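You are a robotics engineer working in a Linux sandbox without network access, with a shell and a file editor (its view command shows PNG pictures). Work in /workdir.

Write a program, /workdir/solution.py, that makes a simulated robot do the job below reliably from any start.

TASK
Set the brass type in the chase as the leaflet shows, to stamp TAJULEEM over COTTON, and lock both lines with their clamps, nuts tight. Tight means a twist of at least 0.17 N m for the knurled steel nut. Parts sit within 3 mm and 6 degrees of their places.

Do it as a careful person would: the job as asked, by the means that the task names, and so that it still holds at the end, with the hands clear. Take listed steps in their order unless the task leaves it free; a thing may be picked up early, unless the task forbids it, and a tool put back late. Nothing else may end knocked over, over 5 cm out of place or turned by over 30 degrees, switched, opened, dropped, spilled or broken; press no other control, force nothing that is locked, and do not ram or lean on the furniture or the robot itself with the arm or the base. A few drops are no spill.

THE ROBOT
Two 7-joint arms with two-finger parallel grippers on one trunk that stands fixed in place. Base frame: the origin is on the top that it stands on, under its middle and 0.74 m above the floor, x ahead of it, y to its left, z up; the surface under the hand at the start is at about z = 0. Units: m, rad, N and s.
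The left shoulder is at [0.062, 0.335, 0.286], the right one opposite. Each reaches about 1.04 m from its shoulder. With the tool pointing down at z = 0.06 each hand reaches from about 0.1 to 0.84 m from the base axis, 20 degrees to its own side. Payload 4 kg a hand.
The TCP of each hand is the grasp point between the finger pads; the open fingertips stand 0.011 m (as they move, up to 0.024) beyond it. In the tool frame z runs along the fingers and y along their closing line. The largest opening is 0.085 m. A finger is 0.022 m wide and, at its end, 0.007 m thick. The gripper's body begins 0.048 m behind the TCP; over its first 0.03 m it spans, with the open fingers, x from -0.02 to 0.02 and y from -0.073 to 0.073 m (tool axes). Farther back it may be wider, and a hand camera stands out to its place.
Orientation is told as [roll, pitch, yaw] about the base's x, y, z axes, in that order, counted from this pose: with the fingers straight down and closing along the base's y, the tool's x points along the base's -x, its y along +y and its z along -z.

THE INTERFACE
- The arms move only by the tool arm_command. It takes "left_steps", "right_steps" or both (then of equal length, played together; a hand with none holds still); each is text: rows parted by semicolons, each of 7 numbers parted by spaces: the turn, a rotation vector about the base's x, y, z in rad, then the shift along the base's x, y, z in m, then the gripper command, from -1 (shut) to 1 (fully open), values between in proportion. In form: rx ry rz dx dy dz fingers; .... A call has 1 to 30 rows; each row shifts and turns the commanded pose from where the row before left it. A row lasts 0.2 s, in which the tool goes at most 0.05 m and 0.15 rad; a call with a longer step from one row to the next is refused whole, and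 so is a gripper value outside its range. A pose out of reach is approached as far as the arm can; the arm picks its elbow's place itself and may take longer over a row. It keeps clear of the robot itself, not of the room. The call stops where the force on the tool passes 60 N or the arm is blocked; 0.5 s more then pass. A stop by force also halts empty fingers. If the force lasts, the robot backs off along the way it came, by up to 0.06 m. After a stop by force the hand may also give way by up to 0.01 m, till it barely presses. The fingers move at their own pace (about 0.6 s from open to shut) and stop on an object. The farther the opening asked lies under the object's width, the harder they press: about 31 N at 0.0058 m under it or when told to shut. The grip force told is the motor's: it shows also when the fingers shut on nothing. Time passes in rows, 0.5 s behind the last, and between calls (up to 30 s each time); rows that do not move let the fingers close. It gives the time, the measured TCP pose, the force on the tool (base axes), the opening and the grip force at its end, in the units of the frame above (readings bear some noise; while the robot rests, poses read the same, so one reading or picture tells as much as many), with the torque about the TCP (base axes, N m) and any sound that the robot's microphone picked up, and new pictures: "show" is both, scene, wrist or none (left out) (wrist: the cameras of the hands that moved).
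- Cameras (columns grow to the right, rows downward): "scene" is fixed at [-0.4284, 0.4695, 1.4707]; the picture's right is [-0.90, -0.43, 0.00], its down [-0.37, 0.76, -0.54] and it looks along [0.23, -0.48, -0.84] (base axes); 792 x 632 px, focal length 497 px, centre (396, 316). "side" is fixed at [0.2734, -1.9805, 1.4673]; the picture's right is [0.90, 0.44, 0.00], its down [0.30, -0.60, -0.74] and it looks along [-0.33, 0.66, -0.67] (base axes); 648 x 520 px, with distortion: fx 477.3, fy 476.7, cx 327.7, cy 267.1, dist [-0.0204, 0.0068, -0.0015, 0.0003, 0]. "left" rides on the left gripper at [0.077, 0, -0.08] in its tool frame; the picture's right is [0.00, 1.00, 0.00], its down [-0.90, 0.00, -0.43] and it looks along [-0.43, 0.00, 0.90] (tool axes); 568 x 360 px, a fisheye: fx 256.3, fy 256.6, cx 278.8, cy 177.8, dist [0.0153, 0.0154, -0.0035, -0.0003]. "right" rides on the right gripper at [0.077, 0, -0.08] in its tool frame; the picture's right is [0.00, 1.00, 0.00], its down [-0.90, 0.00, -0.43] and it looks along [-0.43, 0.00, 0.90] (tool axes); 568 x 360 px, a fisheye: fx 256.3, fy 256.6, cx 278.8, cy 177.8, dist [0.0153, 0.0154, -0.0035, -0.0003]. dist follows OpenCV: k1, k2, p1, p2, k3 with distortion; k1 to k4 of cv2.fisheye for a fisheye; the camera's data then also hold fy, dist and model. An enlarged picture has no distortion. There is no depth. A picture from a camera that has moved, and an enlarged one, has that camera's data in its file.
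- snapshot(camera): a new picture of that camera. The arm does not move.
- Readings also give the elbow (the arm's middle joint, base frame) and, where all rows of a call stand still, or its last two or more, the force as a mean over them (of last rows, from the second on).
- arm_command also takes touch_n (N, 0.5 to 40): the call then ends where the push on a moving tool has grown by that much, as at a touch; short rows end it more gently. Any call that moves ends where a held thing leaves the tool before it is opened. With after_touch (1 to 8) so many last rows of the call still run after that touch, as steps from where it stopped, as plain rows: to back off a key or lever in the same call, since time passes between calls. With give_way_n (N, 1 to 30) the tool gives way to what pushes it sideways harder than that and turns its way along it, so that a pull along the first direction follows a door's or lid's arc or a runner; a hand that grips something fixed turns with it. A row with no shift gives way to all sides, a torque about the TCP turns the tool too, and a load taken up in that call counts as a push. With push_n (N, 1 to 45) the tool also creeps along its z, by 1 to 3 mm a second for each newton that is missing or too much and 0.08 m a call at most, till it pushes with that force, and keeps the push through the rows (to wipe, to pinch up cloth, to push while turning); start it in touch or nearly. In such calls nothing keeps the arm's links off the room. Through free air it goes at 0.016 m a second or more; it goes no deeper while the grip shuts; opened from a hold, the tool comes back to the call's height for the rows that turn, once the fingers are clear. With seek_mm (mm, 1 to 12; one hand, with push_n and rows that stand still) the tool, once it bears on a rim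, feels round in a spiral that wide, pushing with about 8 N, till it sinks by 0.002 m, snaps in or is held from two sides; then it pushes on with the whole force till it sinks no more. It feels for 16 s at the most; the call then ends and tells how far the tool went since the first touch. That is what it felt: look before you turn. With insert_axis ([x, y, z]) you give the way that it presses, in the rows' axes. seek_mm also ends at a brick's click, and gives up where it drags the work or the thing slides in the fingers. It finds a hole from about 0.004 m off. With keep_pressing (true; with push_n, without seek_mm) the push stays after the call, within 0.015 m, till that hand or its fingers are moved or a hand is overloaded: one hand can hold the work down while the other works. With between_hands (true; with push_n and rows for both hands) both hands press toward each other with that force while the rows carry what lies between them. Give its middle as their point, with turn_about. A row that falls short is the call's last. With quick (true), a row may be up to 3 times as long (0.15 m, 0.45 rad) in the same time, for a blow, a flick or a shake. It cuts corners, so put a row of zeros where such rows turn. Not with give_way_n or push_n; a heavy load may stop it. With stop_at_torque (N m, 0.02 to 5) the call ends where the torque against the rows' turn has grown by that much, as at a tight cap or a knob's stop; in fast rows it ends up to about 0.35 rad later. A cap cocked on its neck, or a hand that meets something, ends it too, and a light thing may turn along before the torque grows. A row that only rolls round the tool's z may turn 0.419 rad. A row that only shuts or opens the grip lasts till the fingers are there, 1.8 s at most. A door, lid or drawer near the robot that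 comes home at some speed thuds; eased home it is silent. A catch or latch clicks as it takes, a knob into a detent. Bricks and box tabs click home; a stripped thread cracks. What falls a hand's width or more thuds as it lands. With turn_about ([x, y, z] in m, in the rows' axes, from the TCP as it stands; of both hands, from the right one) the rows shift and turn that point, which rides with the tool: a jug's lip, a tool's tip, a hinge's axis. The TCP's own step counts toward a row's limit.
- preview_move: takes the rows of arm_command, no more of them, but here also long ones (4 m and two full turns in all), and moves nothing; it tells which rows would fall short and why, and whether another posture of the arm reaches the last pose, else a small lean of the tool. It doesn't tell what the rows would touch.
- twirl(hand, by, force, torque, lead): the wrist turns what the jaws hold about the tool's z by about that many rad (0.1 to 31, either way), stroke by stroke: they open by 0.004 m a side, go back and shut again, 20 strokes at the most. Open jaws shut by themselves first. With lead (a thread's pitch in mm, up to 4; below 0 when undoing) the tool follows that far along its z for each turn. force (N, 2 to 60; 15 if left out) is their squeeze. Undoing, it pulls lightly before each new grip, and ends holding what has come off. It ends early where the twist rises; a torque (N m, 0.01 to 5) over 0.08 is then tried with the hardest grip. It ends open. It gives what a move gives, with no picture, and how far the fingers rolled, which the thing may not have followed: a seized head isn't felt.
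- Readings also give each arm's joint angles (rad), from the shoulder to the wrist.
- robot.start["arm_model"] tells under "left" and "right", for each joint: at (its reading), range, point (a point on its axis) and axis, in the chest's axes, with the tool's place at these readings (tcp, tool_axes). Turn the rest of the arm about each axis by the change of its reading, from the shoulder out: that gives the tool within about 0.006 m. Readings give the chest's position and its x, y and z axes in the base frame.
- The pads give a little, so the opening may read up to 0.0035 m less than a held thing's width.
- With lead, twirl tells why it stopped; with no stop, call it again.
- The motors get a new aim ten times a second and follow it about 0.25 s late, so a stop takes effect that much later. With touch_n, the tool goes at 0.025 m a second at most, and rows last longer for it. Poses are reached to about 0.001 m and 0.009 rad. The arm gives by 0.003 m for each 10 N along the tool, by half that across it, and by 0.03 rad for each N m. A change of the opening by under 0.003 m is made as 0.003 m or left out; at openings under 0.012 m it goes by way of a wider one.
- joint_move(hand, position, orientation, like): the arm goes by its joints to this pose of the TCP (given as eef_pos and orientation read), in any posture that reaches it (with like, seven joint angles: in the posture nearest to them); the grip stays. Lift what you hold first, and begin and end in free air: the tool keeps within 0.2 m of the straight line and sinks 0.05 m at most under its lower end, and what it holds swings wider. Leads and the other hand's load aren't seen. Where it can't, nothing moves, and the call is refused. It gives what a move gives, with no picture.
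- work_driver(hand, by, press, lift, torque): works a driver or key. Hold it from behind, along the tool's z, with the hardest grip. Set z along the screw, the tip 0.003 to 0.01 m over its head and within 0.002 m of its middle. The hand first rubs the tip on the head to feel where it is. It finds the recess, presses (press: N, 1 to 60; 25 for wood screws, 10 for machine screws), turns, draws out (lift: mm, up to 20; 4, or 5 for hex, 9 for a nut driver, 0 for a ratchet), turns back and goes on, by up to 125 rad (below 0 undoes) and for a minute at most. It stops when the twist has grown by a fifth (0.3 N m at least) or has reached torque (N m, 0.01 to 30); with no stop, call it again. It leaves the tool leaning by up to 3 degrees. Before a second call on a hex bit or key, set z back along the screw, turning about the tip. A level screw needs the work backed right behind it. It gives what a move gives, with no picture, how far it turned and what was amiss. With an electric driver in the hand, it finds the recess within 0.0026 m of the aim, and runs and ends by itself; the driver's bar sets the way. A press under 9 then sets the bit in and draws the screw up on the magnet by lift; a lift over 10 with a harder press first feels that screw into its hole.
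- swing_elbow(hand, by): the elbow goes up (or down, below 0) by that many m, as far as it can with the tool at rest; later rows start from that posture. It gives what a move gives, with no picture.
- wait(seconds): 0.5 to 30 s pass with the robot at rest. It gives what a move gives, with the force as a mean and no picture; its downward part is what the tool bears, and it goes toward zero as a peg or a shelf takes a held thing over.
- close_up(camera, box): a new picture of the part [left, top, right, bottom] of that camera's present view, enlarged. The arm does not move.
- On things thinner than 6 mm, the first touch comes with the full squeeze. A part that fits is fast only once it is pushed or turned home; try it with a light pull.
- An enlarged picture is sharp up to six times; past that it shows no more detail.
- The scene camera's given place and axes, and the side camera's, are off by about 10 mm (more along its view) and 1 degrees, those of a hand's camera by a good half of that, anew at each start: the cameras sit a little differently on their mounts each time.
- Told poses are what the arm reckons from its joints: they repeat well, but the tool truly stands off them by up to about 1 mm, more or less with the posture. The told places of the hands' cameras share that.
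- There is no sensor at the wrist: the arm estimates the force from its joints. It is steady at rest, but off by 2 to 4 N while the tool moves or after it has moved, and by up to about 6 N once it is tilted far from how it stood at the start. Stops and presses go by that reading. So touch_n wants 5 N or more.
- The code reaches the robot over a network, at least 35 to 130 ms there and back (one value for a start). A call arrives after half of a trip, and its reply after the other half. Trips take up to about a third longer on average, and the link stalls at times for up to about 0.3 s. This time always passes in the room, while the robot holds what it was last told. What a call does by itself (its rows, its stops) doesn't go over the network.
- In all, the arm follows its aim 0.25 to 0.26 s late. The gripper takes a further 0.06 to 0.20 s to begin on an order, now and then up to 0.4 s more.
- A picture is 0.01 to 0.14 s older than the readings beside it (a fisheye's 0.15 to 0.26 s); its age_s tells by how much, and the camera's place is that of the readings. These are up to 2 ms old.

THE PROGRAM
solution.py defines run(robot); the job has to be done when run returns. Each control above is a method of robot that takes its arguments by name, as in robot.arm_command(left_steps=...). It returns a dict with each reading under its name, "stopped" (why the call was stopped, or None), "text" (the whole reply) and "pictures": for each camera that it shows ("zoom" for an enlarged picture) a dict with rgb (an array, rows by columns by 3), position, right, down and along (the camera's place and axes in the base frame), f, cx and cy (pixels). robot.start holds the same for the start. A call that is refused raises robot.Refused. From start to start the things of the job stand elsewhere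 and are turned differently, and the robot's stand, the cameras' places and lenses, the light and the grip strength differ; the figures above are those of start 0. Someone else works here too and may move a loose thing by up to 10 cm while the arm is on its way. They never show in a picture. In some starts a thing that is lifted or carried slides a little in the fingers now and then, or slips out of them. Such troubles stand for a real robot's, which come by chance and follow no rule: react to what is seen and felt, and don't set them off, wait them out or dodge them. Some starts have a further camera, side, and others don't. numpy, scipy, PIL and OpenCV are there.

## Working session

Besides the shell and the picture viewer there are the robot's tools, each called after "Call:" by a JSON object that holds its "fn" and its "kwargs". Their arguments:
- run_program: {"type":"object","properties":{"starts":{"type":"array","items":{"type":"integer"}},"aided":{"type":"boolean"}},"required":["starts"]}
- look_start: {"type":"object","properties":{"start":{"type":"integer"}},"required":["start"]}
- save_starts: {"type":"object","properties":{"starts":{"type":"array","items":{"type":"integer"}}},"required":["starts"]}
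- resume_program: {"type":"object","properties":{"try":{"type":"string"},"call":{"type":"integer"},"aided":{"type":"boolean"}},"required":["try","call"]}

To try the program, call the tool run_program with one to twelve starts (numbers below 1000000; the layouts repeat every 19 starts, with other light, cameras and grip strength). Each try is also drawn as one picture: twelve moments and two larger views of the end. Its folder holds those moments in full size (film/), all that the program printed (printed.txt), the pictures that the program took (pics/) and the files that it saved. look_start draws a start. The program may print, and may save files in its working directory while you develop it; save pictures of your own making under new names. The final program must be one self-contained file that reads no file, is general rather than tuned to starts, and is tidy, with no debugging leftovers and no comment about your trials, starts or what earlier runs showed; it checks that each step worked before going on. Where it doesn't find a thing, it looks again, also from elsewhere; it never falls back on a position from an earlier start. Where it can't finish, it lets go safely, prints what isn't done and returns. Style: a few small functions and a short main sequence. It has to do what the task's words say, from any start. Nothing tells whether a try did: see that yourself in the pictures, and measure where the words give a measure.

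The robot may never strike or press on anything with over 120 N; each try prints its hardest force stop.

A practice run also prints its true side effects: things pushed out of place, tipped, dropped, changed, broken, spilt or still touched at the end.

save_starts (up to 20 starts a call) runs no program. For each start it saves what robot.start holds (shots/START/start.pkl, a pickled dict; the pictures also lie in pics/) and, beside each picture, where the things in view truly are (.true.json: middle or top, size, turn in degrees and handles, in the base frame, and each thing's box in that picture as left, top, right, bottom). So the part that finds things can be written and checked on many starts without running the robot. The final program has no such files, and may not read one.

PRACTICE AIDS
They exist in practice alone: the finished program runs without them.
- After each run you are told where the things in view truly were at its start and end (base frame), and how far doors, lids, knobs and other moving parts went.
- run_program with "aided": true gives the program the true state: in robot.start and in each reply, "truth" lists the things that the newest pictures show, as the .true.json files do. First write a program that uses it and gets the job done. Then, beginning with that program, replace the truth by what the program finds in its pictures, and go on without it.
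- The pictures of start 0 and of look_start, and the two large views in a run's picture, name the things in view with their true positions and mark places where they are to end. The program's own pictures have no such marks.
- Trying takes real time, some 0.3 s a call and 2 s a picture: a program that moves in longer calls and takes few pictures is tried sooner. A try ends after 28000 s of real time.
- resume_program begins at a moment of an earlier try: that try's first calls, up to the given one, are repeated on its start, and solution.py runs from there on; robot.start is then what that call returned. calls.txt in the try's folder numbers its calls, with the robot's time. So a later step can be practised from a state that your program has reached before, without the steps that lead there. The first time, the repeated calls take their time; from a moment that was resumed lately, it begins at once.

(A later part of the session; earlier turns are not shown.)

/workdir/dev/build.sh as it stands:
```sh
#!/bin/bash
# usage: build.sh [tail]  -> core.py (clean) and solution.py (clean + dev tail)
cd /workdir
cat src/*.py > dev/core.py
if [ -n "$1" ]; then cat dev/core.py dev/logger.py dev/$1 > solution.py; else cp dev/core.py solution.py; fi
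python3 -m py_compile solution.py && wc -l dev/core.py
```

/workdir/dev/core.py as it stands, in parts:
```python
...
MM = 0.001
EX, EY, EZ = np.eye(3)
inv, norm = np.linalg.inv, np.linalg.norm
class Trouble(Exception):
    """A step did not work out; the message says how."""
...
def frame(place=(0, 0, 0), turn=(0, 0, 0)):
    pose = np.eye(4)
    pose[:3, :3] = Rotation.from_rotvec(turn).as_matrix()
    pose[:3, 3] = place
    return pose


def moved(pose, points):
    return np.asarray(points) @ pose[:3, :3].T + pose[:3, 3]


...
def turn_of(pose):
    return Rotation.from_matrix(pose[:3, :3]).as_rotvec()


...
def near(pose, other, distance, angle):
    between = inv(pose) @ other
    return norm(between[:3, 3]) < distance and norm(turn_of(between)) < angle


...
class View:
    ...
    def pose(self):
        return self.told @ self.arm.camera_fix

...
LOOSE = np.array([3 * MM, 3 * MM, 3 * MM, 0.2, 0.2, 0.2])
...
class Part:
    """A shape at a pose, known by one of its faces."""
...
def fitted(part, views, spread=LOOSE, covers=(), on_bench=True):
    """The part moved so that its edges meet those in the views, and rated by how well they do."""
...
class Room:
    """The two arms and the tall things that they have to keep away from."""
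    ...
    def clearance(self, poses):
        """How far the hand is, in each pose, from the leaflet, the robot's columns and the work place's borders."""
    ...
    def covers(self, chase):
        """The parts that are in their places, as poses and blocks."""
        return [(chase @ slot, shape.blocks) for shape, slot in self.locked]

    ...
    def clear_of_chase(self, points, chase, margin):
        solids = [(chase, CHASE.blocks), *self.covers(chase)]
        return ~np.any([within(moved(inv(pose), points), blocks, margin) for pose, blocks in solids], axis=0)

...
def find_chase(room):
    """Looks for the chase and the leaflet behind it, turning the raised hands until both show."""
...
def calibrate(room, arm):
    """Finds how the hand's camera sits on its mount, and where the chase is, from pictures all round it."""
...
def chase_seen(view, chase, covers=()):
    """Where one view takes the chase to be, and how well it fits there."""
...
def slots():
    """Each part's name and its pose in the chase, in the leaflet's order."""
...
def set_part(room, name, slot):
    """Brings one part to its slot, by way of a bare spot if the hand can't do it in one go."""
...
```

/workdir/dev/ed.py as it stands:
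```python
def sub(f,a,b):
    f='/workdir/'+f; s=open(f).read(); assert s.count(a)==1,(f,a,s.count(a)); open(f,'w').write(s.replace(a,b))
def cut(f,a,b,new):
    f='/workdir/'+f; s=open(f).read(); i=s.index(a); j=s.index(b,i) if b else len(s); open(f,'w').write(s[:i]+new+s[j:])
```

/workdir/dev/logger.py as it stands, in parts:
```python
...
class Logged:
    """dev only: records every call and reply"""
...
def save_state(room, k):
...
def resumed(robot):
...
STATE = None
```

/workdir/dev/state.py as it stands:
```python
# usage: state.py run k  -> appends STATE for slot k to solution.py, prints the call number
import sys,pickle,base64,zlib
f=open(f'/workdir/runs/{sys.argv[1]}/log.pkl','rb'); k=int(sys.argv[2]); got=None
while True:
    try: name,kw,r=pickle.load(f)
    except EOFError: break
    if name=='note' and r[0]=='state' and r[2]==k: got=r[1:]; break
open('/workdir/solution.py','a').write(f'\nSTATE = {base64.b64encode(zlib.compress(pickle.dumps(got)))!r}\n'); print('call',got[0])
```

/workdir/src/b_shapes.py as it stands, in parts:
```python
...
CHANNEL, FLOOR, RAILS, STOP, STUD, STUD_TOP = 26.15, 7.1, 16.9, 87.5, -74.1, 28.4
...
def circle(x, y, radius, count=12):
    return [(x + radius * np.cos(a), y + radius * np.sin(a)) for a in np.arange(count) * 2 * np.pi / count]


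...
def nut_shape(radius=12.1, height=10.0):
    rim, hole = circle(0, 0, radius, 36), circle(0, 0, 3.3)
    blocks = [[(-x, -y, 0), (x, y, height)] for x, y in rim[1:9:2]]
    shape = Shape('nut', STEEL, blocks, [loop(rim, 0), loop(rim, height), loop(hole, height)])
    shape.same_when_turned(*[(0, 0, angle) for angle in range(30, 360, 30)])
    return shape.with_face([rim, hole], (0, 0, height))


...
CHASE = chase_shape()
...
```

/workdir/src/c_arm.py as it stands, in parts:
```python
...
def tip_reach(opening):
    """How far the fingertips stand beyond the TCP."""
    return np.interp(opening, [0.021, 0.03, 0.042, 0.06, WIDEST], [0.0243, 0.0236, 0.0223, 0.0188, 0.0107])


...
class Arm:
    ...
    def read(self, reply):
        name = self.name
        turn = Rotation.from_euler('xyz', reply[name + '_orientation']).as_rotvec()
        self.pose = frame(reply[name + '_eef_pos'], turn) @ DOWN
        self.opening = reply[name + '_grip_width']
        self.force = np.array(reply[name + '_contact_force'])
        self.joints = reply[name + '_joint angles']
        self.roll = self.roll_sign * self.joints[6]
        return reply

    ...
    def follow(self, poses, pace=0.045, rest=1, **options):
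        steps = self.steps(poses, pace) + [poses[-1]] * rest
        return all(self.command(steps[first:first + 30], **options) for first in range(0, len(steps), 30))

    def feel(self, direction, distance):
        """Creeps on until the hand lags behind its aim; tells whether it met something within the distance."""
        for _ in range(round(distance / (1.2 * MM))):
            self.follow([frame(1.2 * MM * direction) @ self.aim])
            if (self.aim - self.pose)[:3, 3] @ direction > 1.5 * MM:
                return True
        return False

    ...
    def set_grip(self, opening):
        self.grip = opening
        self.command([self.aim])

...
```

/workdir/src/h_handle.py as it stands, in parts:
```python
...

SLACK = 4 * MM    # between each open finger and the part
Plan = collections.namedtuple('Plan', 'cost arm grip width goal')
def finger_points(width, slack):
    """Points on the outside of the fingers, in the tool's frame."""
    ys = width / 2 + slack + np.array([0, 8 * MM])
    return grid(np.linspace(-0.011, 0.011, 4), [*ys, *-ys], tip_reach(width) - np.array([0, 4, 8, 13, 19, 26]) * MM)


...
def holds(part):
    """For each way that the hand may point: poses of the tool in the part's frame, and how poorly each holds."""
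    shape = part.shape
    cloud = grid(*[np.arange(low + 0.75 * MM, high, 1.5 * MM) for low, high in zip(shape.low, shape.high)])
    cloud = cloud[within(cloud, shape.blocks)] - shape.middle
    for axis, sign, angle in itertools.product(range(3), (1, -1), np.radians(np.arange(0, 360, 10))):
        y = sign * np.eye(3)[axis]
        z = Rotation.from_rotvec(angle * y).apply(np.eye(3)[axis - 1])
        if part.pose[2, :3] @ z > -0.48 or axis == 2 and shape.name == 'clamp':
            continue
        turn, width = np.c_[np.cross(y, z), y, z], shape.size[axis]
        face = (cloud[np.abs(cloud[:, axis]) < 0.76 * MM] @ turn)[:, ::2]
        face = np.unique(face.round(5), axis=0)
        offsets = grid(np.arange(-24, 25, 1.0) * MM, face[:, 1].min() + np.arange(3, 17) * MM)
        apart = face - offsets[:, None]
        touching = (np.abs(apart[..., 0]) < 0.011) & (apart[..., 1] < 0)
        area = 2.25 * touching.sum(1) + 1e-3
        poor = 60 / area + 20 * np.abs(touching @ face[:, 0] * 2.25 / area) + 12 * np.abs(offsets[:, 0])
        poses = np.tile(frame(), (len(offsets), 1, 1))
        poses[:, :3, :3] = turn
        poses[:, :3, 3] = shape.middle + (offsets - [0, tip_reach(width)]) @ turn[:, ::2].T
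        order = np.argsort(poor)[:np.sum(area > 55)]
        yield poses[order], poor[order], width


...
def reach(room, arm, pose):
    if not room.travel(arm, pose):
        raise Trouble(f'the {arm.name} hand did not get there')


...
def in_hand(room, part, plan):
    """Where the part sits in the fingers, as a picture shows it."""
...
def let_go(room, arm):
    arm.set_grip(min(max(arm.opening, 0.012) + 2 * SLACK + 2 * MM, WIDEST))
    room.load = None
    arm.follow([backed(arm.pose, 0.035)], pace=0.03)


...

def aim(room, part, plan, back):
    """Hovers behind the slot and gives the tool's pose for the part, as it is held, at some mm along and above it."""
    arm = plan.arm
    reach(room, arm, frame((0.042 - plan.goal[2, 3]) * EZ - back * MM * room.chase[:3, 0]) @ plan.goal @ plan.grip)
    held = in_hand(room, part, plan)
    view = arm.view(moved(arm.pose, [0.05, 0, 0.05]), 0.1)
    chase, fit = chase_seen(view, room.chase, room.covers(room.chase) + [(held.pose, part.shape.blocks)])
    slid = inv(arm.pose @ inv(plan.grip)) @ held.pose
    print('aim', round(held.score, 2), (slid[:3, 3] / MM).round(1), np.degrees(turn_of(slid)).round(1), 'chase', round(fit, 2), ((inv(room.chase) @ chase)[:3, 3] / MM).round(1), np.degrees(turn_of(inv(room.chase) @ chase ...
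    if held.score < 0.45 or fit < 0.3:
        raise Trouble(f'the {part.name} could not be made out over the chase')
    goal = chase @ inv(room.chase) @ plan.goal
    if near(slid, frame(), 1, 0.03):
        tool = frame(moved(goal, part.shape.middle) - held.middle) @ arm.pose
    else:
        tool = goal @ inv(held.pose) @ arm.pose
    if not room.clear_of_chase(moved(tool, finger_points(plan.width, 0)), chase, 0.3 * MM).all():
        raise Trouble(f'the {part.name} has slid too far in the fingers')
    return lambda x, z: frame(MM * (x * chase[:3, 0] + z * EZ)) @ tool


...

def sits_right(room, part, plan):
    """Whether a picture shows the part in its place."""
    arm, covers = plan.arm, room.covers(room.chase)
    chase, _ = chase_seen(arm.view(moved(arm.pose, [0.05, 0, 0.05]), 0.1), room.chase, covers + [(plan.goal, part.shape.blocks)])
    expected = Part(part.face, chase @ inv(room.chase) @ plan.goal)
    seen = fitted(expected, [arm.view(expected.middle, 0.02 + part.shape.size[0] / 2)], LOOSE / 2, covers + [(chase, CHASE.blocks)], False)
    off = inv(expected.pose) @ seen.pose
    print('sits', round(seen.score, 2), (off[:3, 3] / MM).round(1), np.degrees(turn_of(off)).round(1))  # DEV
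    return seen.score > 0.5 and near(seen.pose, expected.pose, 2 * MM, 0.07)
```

View /workdir/m1.png

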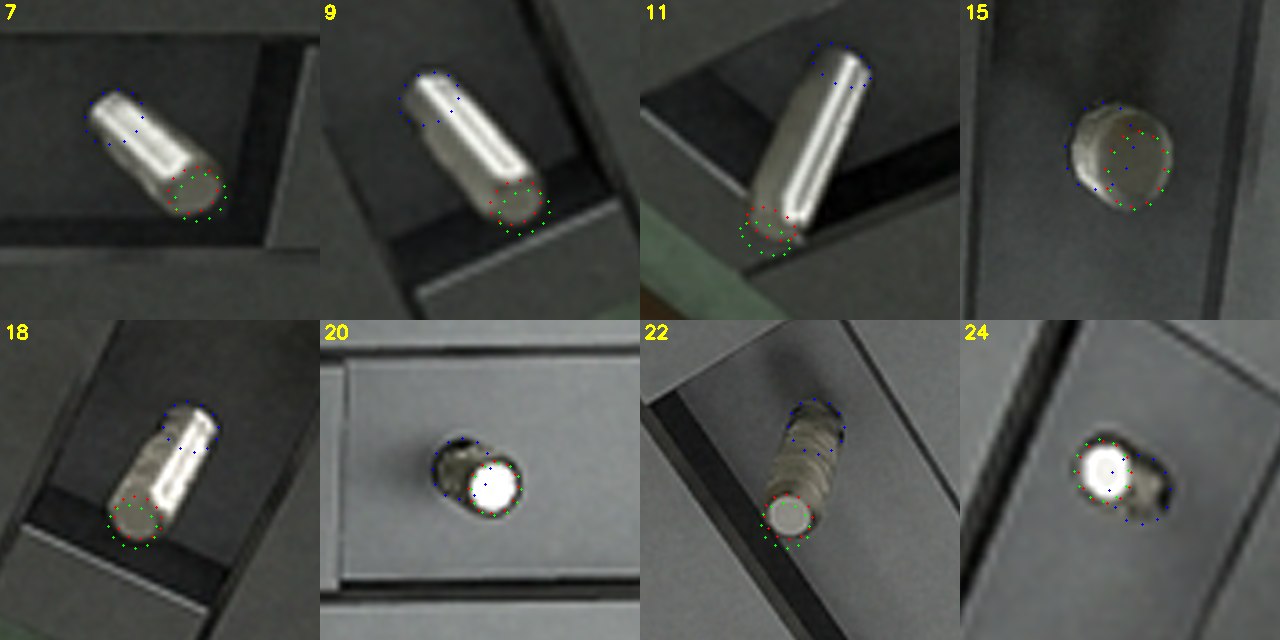

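```bash
cd /workdir/dev && python3 - <<'E'
from ed import *
f='src/b_shapes.py'
sub(f,"for x, y in rim[1:9:2]]","for x, y in circle(0, 0, radius, 24)[1:6:2]]")
f='src/c_arm.py'
sub(f,"""        self.force = np.array(reply[name + '_contact_force'])
""","""        self.force = np.array(reply[name + '_contact_force'])  # DEV
        self.twist = -self.pose[:3, 2] @ reply[name + '_wrist_torque']
""")
f='src/h_handle.py'
sub(f,"""        yield poses[order], poor[order], width
""","""        for spin in shape.alike[:3 if shape.name == 'nut' else 1]:
            yield spin @ poses[order], poor[order], width
""")
cut(f,"def aim(room","def sits_right",'''class Target:
    """The pose of the tool that brings the part, as it is held, into its slot; found while hovering near it."""

    def __init__(self, room, part, plan, back=0):
        arm = plan.arm
        reach(room, arm, frame((0.042 - plan.goal[2, 3]) * EZ - back * MM * room.chase[:3, 0]) @ plan.goal @ plan.grip)
        held = in_hand(room, part, plan)
        self.chase, fit = chase_below(room, arm, (held.pose, part.shape.blocks))
        slid = inv(arm.pose @ inv(plan.grip)) @ held.pose
        print('aim', round(held.score, 2), (slid[:3, 3] / MM).round(1), np.degrees(turn_of(slid)).round(1), 'chase', round(fit, 2), ((inv(room.chase) @ self.chase)[:3, 3] / MM).round(1), np.degrees(turn_of(inv(room.chase) @ self.chase)).round(2))  # DEV
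        if held.score < 0.45 or fit < 0.3:
            raise Trouble(f'the {part.name} could not be made out over the chase')
        self.goal = self.chase @ inv(room.chase) @ plan.goal
        if near(slid, frame(), 1, 0.03):
            self.tool = frame(moved(self.goal, part.shape.middle) - held.middle) @ arm.pose
        else:
            self.tool = self.goal @ inv(held.pose) @ arm.pose
        if not room.clear_of_chase(moved(self.tool, finger_points(plan.width, 0)), self.chase, 0.3 * MM).all():
            raise Trouble(f'the {part.name} has slid too far in the fingers')

    def at(self, *offset):
        """The tool's pose, shifted by some mm along the chase's axes."""
        return frame(self.chase[:3, :3] @ offset * MM) @ self.tool

    def height(self, arm):
        return (arm.pose - self.tool)[2, 3] / MM

    def report(self, arm, what):  # DEV
        print(' ', what, ((inv(self.chase) @ arm.pose - inv(self.chase) @ self.tool)[:3, 3] / MM).round(1), arm.force.round(1))  # DEV


def chase_below(room, arm, cover):
    return chase_seen(arm.view(moved(arm.pose, [0.05, 0, 0.05]), 0.1), room.chase, room.covers(room.chase) + [cover])


def lower(arm, target, x, name):
    """Lowers what the hand holds until it bears on the floor of the channel."""
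    arm.follow([target.at(x, 0, 2)], touch_n=8)
    felt = arm.feel(-EZ, 8 * MM)
    target.report(arm, 'floor')  # DEV
    if not felt or target.height(arm) > 4:
        arm.follow([target.at(x, 0, 34)])
        raise Trouble(f'the {name} did not go in')


def seat_type(room, part, plan):
    """Lowers a piece into its channel and slides it up to the piece before it."""
    arm, target, forward = plan.arm, Target(room, part, plan, back=5), room.chase[:3, 0]
    arm.follow([target.at(-5, 0, 28)])
    lower(arm, target, -5, part.name)
    height = target.height(arm) + 1.4
    arm.follow([target.at(-5, 0, height)], rest=0)
    arm.follow([target.at(-0.5, 0, height)], pace=0.003)
    arm.feel(forward, 5 * MM)
    target.report(arm, 'slid')  # DEV
    arm.follow([frame(-1 * MM * forward - 1.8 * MM * EZ) @ arm.aim])
    let_go(room, arm)


def onto_stud(room, part, plan):
    """Lowers a clamp or a nut until the stud is in its hole."""
    arm, top = plan.arm, STUD_TOP - (plan.goal - room.chase)[2, 3] / MM
    for x, y in [(0, 0), (0, 0), *circle(0, 0, 1.5, 4)]:
        target = Target(room, part, plan)
        arm.follow([target.at(x, y, top + 4)])
        arm.feel(-EZ, 9.6 * MM)
        target.report(arm, 'stud')  # DEV
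        if target.height(arm) < top - 1.2 and (part.name == 'nut' or in_hand(room, part, plan).pose[2, 2] > 0.998):
            return target
    raise Trouble(f'the {part.name} did not go onto its stud')


def seat_clamp(room, part, plan):
    lower(plan.arm, onto_stud(room, part, plan), 0, part.name)
    let_go(room, plan.arm)


def roll_range(room, arm):
    """How far back and ahead the hand can roll where it is."""
    turns = np.arange(-28, 29) / 10 - arm.roll
    gaps = room.clearance(np.array([arm.pose @ frame(turn=turn * EZ) for turn in [0, *turns]]))
    barred = np.r_[-2.9 - arm.roll, turns[gaps[1:] < min(0.012, gaps[0] - 0.002)], 2.9 - arm.roll]
    return barred[barred < 0].max(initial=-0.1) + 0.1, barred[barred > 0].min(initial=0.1) - 0.1


def roll(arm, angle, depth=0.0, **options):
    return arm.follow([arm.aim @ frame(s * depth * EZ, s * angle * EZ) for s in np.arange(1, 9) / 8], **options)


def twist_reached(arm):
    """Grips the nut hard and turns it in small steps; gives the greatest twist that this took."""
    slack, twists = arm.twist, [0]
    arm.set_grip(0)
    while len(twists) < 14 and max(twists) < 1.6 * TIGHT:
        roll(arm, 0.05)
        twists.append(arm.twist - slack)
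    print('  twists', round(slack, 2), np.round(twists, 2))  # DEV
    return max(twists)


def seat_nut(room, part, plan):
    """Puts a nut on its stud and screws it down, stroke by stroke, until it is tight."""
    arm, target = plan.arm, onto_stud(room, part, plan)
    room.load = None
    back, ahead = roll_range(room, arm)
    start = arm.aim @ frame(turn=back * EZ)
    start[:3, 3] = moved(target.goal, [0, 0, 5 * MM + tip_reach(plan.width)])
    print('  range', round(back, 1), round(ahead, 1))  # DEV
    stroke, turned = ahead, 0.0
    while turned < 12 * 2 * np.pi:
        before = arm.roll
        free = roll(arm, stroke, 1 * MM + PITCH * stroke / (2 * np.pi), stop_at_torque=TIGHT)
        turned += max(arm.roll - before, 0.5)
        print('  stroke', free, round(turned, 1), round(arm.twist, 2), arm.force.round(1), arm.opening)  # DEV
        arm.set_grip(plan.width + 2 * SLACK + 2 * MM)
        arm.follow([frame((start - arm.aim)[:3, 3]) @ arm.aim], rest=0)
        roll(arm, before + stroke - (ahead - back) - arm.roll)
        if not free and twist_reached(arm) > 1.25 * TIGHT:
            let_go(room, arm)
            return
        arm.set_grip(plan.width - 3 * MM)
        stroke = roll_range(room, arm)[1]
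    let_go(room, arm)
    raise Trouble('the nut did not get tight')


''')
cut(f,"def sits_right","    print('sits'",'''def sits_right(room, part, plan):
    """Whether a picture shows the part in its place."""
    chase, _ = chase_below(room, plan.arm, (plan.goal, part.shape.blocks))
    expected = Part(part.face, chase @ inv(room.chase) @ plan.goal)
    view = plan.arm.view(expected.middle, 0.02 + part.shape.size[0] / 2)
    seen = fitted(expected, [view], LOOSE / 2, room.covers(chase) + [(chase, CHASE.blocks)], on_bench=False)
    off = inv(expected.pose) @ seen.pose  # DEV
''')
sub(f,"SLACK = 4 * MM ","PITCH, TIGHT = 1 * MM, 0.17\nSLACK = 4 * MM ")
E
cd .. && cat > dev/try1.py <<'E'


def run(robot):
    t0 = _time.process_time()
    if STATE: room, first = resumed(robot)
    else:
        room, first = Room(Logged(robot)), 0
        find_chase(room)
        for arm in room.arms: calibrate(room, arm)
    for k, (name, slot) in list(enumerate(slots()))[first:]:
        print('==', k, name, 'call', room.robot.n, 'cpu', round(_time.process_time() - t0)); save_state(room, k)
        set_part(room, name, slot)
E
bash dev/build.sh try1.py && python3 dev/state.py 014_start2 18
```

```text
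1368 dev/core.py
call 598
```

Call:
{"fn": "resume_program", "kwargs": {"try": "014_start2", "call": 598}}

```text
start 2: the program crashed; ended at 2503 s after 1361 calls; force stops 0; side effects: none; picture: runs/019_start2/film.png
truly, at the start (base frame, m): brass t letter middle [0.207, -0.195, 0.012], turned -105.0 degrees; brass a letter middle [0.234, -0.091, 0.012], turned -72.0 degrees; brass j letter middle [0.266, 0.024, 0.012], turned -152.0 degrees; brass u letter middle [0.442, -0.275, 0.012], turned 156.0 degrees; brass l letter middle [0.173, 0.164, 0.012], turned 35.0 degrees; brass e letter middle [0.454, 0.011, 0.012], turned 76.0 degrees; brass e letter middle [0.196, 0.046, 0.012], turned 165.0 degrees; brass m letter middle [0.254, 0.218, 0.012], turned 4.0 degrees; blue wedge clamp middle [0.13, 0.244, 0.01], turned -16.0 degrees; blank spacer middle [0.44, 0.185, 0.01], turned -45.0 degrees; brass c letter middle [0.402, 0.503, 0.012], turned -153.0 degrees; brass o letter middle [0.316, -0.195, 0.02], turned 49.0 degrees; brass t letter middle [0.365, 0.385, 0.02], turned 34.0 degrees; brass t letter middle [0.341, -0.145, 0.022], turned 95.0 degrees; brass o letter middle [0.209, 0.004, 0.012], turned 148.0 degrees; brass n letter middle [0.444, -0.044, 0.012], turned 72.0 degrees
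truly, at the end (base frame, m): brass t letter middle [0.381, 0.001, 0.02], turned -90.0 degrees; brass a letter middle [0.381, 0.016, 0.02], turned -90.0 degrees; brass j letter middle [0.381, 0.03, 0.02], turned -90.0 degrees; brass u letter middle [0.381, 0.043, 0.02], turned -90.0 degrees; brass l letter middle [0.381, 0.057, 0.02], turned -90.0 degrees; brass e letter middle [0.381, 0.07, 0.02], turned -90.0 degrees; brass e letter middle [0.381, 0.083, 0.02], turned -90.0 degrees; brass m letter middle [0.382, 0.1, 0.02], turned -90.0 degrees; blue wedge clamp middle [0.329, 0.139, 0.018], turned -91.0 degrees; blank spacer middle [0.329, -0.001, 0.018], turned 90.0 degrees; brass c letter middle [0.329, 0.012, 0.02], turned -90.0 degrees; brass o letter middle [0.329, 0.074, 0.02], turned 90.0 degrees; brass t letter middle [0.329, 0.058, 0.02], turned -90.0 degrees; brass t letter middle [0.33, 0.044, 0.02], turned -90.0 degrees; brass o letter middle [0.329, 0.028, 0.02], turned 90.0 degrees; brass n letter middle [0.329, 0.09, 0.02], turned 90.0 degrees
g again: the nut did not go onto its stud
examined nut [0.236 0.125 0.006] 1.0 -> ('nut', np.float64(0.78))
take right 0.5 seen 0.82 [-0.3 -0.3 -0.4]
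gripped 23.9 23.4 [-0.0002  0.0003  0.0002]
aim 0.74 [-0.1  0.5 -0.4] [-0.  -0.2 -0. ] chase 0.61 [ 1.5 -0.3  0.7] [ 0.03 -0.05 -0.2 ]
  stud [-0.2 -0.2 15.5] [-1.5  1.5  4.9]
aim 0.74 [-0.1  0.8 -0.5] [-0.  -0.2 -0. ] chase 0.61 [ 1.5 -0.4  0.7] [ 0.01 -0.04 -0.2 ]
  stud [ 0.3 -0.4 14.8] [-2.  -0.1  3.5]
aim 0.73 [ 0.   0.6 -0.1] [-0.  0. -0.] chase 0.6 [ 1.5 -0.3  0.6] [ 0.02 -0.04 -0.2 ]
  stud [ 1.9 -0.2 15.7] [-1.9  1.3  5.2]
aim 0.76 [ 0.1  0.5 -0.4] [-0. -0. -0.] chase 0.67 [ 1.6 -0.6  0.6] [ 0.03 -0.06 -0.22]
  stud [-0.1  1.3 15.2] [-1.4  0.4  5. ]
aim 0.74 [0.3 1.  0.1] [ 0.  -0.8  0. ] chase 0.66 [ 1.5 -0.6  0.6] [ 0.03 -0.05 -0.21]
  stud [-1.8 -0.1 15.2] [-0.5  1.7  6.3]
aim 0.72 [ 0.6  1.2 -0.1] [ 0. -1.  0.] chase 0.68 [ 1.5 -0.7  0.5] [ 0.03 -0.05 -0.19]
  stud [-0.1 -1.5 14.7] [-0.9  0.4  4.1]
Trying again: the nut did not go onto its stud
examined nut [0.236 0.124 0.006] 1.0 -> ('nut', np.float64(0.79))
take right 0.69 seen 0.84 [-0.1  0.6 -0.4]
gripped 23.6 23.4 [-0.0001 -0.0004 -0.0005]
aim 0.78 [-0.3 -0.1 -0.8] [ 0.  -0.4  0. ] chase 0.62 [ 1.5 -0.2  0.8] [ 0.03 -0.07 -0.21]
  stud [-1.  -0.2 15.6] [-1.1  0.9  5.8]
aim 0.76 [-0.4 -0.3 -0.5] [ 0.  -0.4  0. ] chase 0.61 [ 1.5 -0.   0.9] [ 0.02 -0.07 -0.22]
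  stud [-0.1 -0.4 15.9] [-1.5  1.4  4.5]
aim 0.76 [-0.5 -0.3 -0.6] [ 0.  -0.3  0. ] chase 0.6 [ 1.5 -0.1  0.8] [ 0.03 -0.07 -0.2 ]
  stud [ 1.3 -0.6 15.6] [-3.1  1.6  3.9]
aim 0.75 [-0.7 -0.2 -0.7] [ 0.  -0.4  0. ] chase 0.61 [ 1.5 -0.3  0.8] [ 0.03 -0.06 -0.2 ]
  stud [-0.2  1.2 15.6] [-2.5  2.9  3.2]
aim 0.79 [-0.7 -0.2 -0.5] [ 0.  -0.1  0. ] chase 0.6 [ 1.6 -0.3  0.7] [ 0.04 -0.06 -0.21]
  stud [-1.8  0.4 15.6] [-0.7  0.3  3. ]
aim 0.78 [-0.3 -0.4 -0.4] [ 0.  -0.1  0. ] chase 0.6 [1.6 0.1 0.8] [ 0.03 -0.07 -0.22]
  stud [-0.3 -1.5 15.5] [ 0.7 -0.1  2.8]
Trying again: the nut did not go onto its stud
Traceback (most recent call last):
  File "solution.py", line 1431, in run
    set_part(room, name, slot)
    ~~~~~~~~^^^^^^^^^^^^^^^^^^
  File "solution.py", line 1368, in set_part
    raise Trouble(f'the {name} could not be set')
<run_path>.Trouble: the nut could not be set
```

```bash
cd /workdir && head -c 6000 runs/019_start2/printed.txt
```

```text
== 18 nut call 598 cpu 0
examined nut [0.451 0.309 0.009] 0.96 -> ('nut', np.float64(0.81))
take left 0.47 seen 0.83 [ 0.   0.7 -0.2]
gripped 23.6 23.4 [-0.0002 -0.0002  0.0001]
aim 0.73 [ 0.1 -0.  -0.2] [-0.  -0.1 -0. ] chase 0.63 [0.4 0.4 0.6] [-0.02  0.05  0.04]
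  stud [-0.1 -0.1  6.3] [-0.4  0.5  3.5]
  range 0.0 0.0
  stroke True 0.5 0.06 [-0.8  0.7  6. ] 0.0236
  stroke True 1.0 0.07 [ 0.  -0.9  1.2] 0.0236
  stroke True 1.5 -0.1 [-0.6  0.1  3.3] 0.0236
  stroke True 2.0 -0.1 [-1.2  0.   3.2] 0.0236
  stroke True 2.5 -0.12 [-0.6 -0.3  3.4] 0.0236
  stroke True 3.0 0.03 [0.6 0.3 1.3] 0.0236
  stroke True 3.5 -0.06 [ 0.7 -0.3  1.7] 0.0236
  stroke True 4.0 -0.06 [ 0.9 -0.4  2.2] 0.0236
  stroke True 4.5 -0.07 [ 0.4 -0.1  2.5] 0.0236
  stroke True 5.0 -0.03 [ 0.3 -0.7  2.3] 0.0236
  stroke True 5.5 0.03 [-0.1 -0.4  1.8] 0.0236
  stroke True 6.0 0.07 [-3.1  0.6  2.3] 0.0236
  stroke True 6.5 -0.03 [-1.8 -2.1  2.6] 0.0236
  stroke True 7.0 -0.03 [-2.6 -1.6  3.5] 0.0236
  stroke True 7.5 -0.01 [-1.4 -1.7  2.6] 0.0236
  stroke True 8.0 0.02 [-0.5 -0.6  2.4] 0.0236
  stroke True 8.5 0.05 [0.3 0.6 2.3] 0.0236
  stroke True 9.0 0.04 [ 0.7 -0.2  0.2] 0.0236
  stroke True 9.5 0.02 [-0.8 -0.9  3.5] 0.0236
  stroke True 10.0 0.07 [-1.5 -0.4  3.2] 0.0236
  stroke True 10.5 0.03 [-1.6  0.4  2.7] 0.0236
  stroke True 11.0 0.04 [-0.4  0.3  2.6] 0.0236
  stroke True 11.5 0.13 [-0.9 -0.1 -0.4] 0.0236
  stroke True 12.0 0.07 [-2.5  0.4  1.9] 0.0236
  stroke True 12.5 0.1 [-1.9  0.9  2.2] 0.0236
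  stroke True 13.0 0.09 [-2.7  0.4  2.4] 0.0236
  stroke True 13.5 0.03 [-3.1  0.7  1.8] 0.0236
  stroke True 14.0 0.03 [-3.1  0.4  1.9] 0.0236
  stroke True 14.5 0.11 [-2.1  0.3  1.8] 0.0236
  stroke True 15.0 0.02 [-1.3  0.8  1.6] 0.0236
  stroke True 15.5 0.01 [-1.1  0.8 -0.7] 0.0236
  stroke True 16.0 -0.03 [-1.4  0.9  2. ] 0.0236
  stroke True 16.5 0.01 [-1.1 -0.1  2.8] 0.0236
  stroke True 17.0 0.01 [-1.2  0.   3. ] 0.0236
  stroke True 17.5 0.03 [-0.6  1.   3.3] 0.0236
  stroke True 18.0 0.1 [-0.1 -0.5  0.6] 0.0236
  stroke True 18.5 0.09 [-2.7  0.2  2.5] 0.0236
  stroke True 19.0 -0.02 [-0.3  2.   1.6] 0.0236
  stroke True 19.5 -0.0 [ 0.6  0.9 -0.5] 0.0236
  stroke True 20.0 -0.0 [-0.6  1.1  1.2] 0.0236
  stroke True 20.5 0.03 [-0.4  1.3  2.5] 0.0236
  stroke True 21.0 0.05 [0.  2.2 3.2] 0.0236
  stroke True 21.5 0.09 [1.1 1.4 3.2] 0.0236
  stroke True 22.0 0.09 [1.  0.9 2.9] 0.0236
  stroke True 22.5 0.02 [0.8 0.9 2.9] 0.0236
  stroke True 23.0 0.05 [1.3 1.3 3.4] 0.0236
  stroke True 23.5 0.06 [0.9 0.3 1.5] 0.0236
  stroke True 24.0 -0.01 [ 0.5 -0.1  2.2] 0.0236
  stroke True 24.5 0.03 [-0.2 -0.3  2.9] 0.0236
  stroke True 25.0 0.13 [-0.7 -0.3  2.1] 0.0236
  stroke True 25.5 0.17 [-1.1 -0.1  2.4] 0.0236
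  stroke True 26.0 0.18 [-1.8  0.   2.4] 0.0236
  stroke True 26.5 0.17 [-0.9  0.8  2.6] 0.0236
  stroke True 27.0 0.09 [-1.1 -0.3  1.9] 0.0236
  stroke True 27.5 0.09 [-0.2  0.   1.8] 0.0236
  stroke True 28.0 0.07 [ 0.  -0.6  1.9] 0.0236
  stroke True 28.5 0.1 [ 0.2 -0.5  0.3] 0.0236
  stroke True 29.0 0.07 [-1.4  0.1  3.3] 0.0236
  stroke True 29.5 0.04 [-1.4  0.5  3.2] 0.0236
  stroke True 30.0 0.07 [-0.3  1.   3. ] 0.0236
  stroke True 30.5 0.11 [-1.3  1.6  2.7] 0.0236
  stroke True 31.0 0.07 [-1.6  1.2  2.3] 0.0236
  stroke True 31.5 0.05 [-1.7  1.2  2.9] 0.0236
  stroke True 32.0 -0.02 [-1.7  1.   3.2] 0.0236
  stroke True 32.5 0.08 [-1.9  1.   2.9] 0.0236
  stroke True 33.0 0.06 [-1.6  1.9  3.1] 0.0236
  stroke True 33.5 0.02 [-0.8  0.8 -0.7] 0.0236
  stroke True 34.0 0.02 [-0.3  1.1  1.9] 0.0236
  stroke True 34.5 0.03 [-0.3  1.3  0.9] 0.0236
  stroke True 35.0 -0.01 [-0.9  1.6  0.3] 0.0236
  stroke True 35.5 0.02 [0.1 1.7 0.8] 0.0236
  stroke True 36.0 -0.03 [-0.3  1.9  1.7] 0.0236
  stroke True 36.5 -0.1 [-0.4  1.8  1.6] 0.0236
  stroke True 37.0 -0.07 [ 1.1  0.6 -0.6] 0.0236
  stroke True 37.5 -0.07 [-0.7  1.2  1.9] 0.0236
  stroke True 38.0 0.04 [-0.3  1.   2.1] 0.0236
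  stroke True 38.5 0.1 [0.  1.2 2. ] 0.0236
  stroke True 39.0 0.16 [-0.9  1.2 -0.2] 0.0236
  stroke True 39.5 0.05 [-1.4  1.5  3.5] 0.0236
  stroke True 40.0 0.04 [-1.5  1.2  3.8] 0.0236
  stroke True 40.5 0.07 [-0.3  2.8  3.6] 0.0236
  stroke True 41.0 0.08 [-0.6  1.2  3.6] 0.0236
  stroke True 41.5 0.08 [-1.4  0.   2.8] 0.0236
  stroke True 42.0 0.15 [-2.3 -0.1  2.1] 0.0236
  stroke True 42.5 0.1 [-1.3  0.1  2. ] 0.0236
  stroke True 43.0 0.13 [-1.  -0.2 -0.2] 0.0236
  stroke True 43.5 0.04 [-0.8  0.   3.1] 0.0236
  stroke True 44.0 0.15 [-2.1  0.5  3.1] 0.0236
  stroke True 44.5 0.12 [-1.7  0.6  2.7] 0.0236
  stroke True 45.0 0.1 [-2.3  0.9  3.5] 0.0236
  stroke True 45.5 0.09 [-2.3  0.7  2. ] 0.0236
  stroke True 46.0 0.11 [-0.6  0.9 -1.6] 0.0236
  stroke True 46.5 0.12 [-0.1  2.3  2.5] 0.0236
  stroke True 47.0 0.11 [-1.3  3.   3. ] 0.0236
  stroke True 47.5 0.14 [-1.2  3.4  2.9] 0.0236
  stroke True 48.0 0.12 [-1.8  1.7  3.1] 0.0236
  stroke True 48.5 0.14 [-2.1  1.1  3.3] 0.0236
  stroke True 49.0 0.17 [-2.5  1.4  3.8] 0.0236
  stroke True 49.5 0.19 [-2.5 -0.1  2.4] 0.0236
  stroke True 50.0 0.17 [-2.3  2.4  2.7] 0.0236
  stroke True 50.5 0.16 [-2.4  0.6  2.4] 0.0236
  stroke True 51.0 0.14 [-1.4  1.9  2.6] 0.0236
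  stroke True 51.5 0.16 [-1.1  1.7  3.3] 0.0236
  stroke True 52.0 0.14 [0.  1.  3.5] 0.0236
  stroke True 52.5 0.08 [0.4 1.2 3.2] 0.0236
  stroke True 53.0 0.1 [0.4 0.8 0.6] 0.0236
  stroke True 53.5 0.07 [0.  1.9 3.7] 0.0236
  stroke True 54.0 0.09 [0.5 1.  3. ] 0.0236
  stroke True 54.5 0.12 [0.8 0.9 2.7] 0.0236
  stroke True 55.0 0.2 [0.7 0.6 0.6] 0.0236
  stroke True 55.5 0.14 [-0.8  1.2  2.7] 0.0236
  stroke True 56.0 0.12 [-2.5  1.2  3.3] 0.0236
  stroke True 56.5 0.07 [-1.9  1.3  2.7] 0.0236
  stroke True 57.0 0.1 [-2.   1.2  3.1] 0.0236
  stroke True 57.5 0.03 [-0.4 -0.4  0.5] 0.0236
  stroke True 58.0 0.09 [-0.1 -0.1  2.8] 0.0236
  stroke True 58.5 0.18 [ 0.2 -0.3  3.8] 0.0236
  stroke True 59.0 0.15 [0.1 0.  3.6] 0.0236
  stroke True 59.5 0.13 [-0.2 -0.1  0.9] 0.0236
  stroke True 60.0 0.01 [-0.9 -
```

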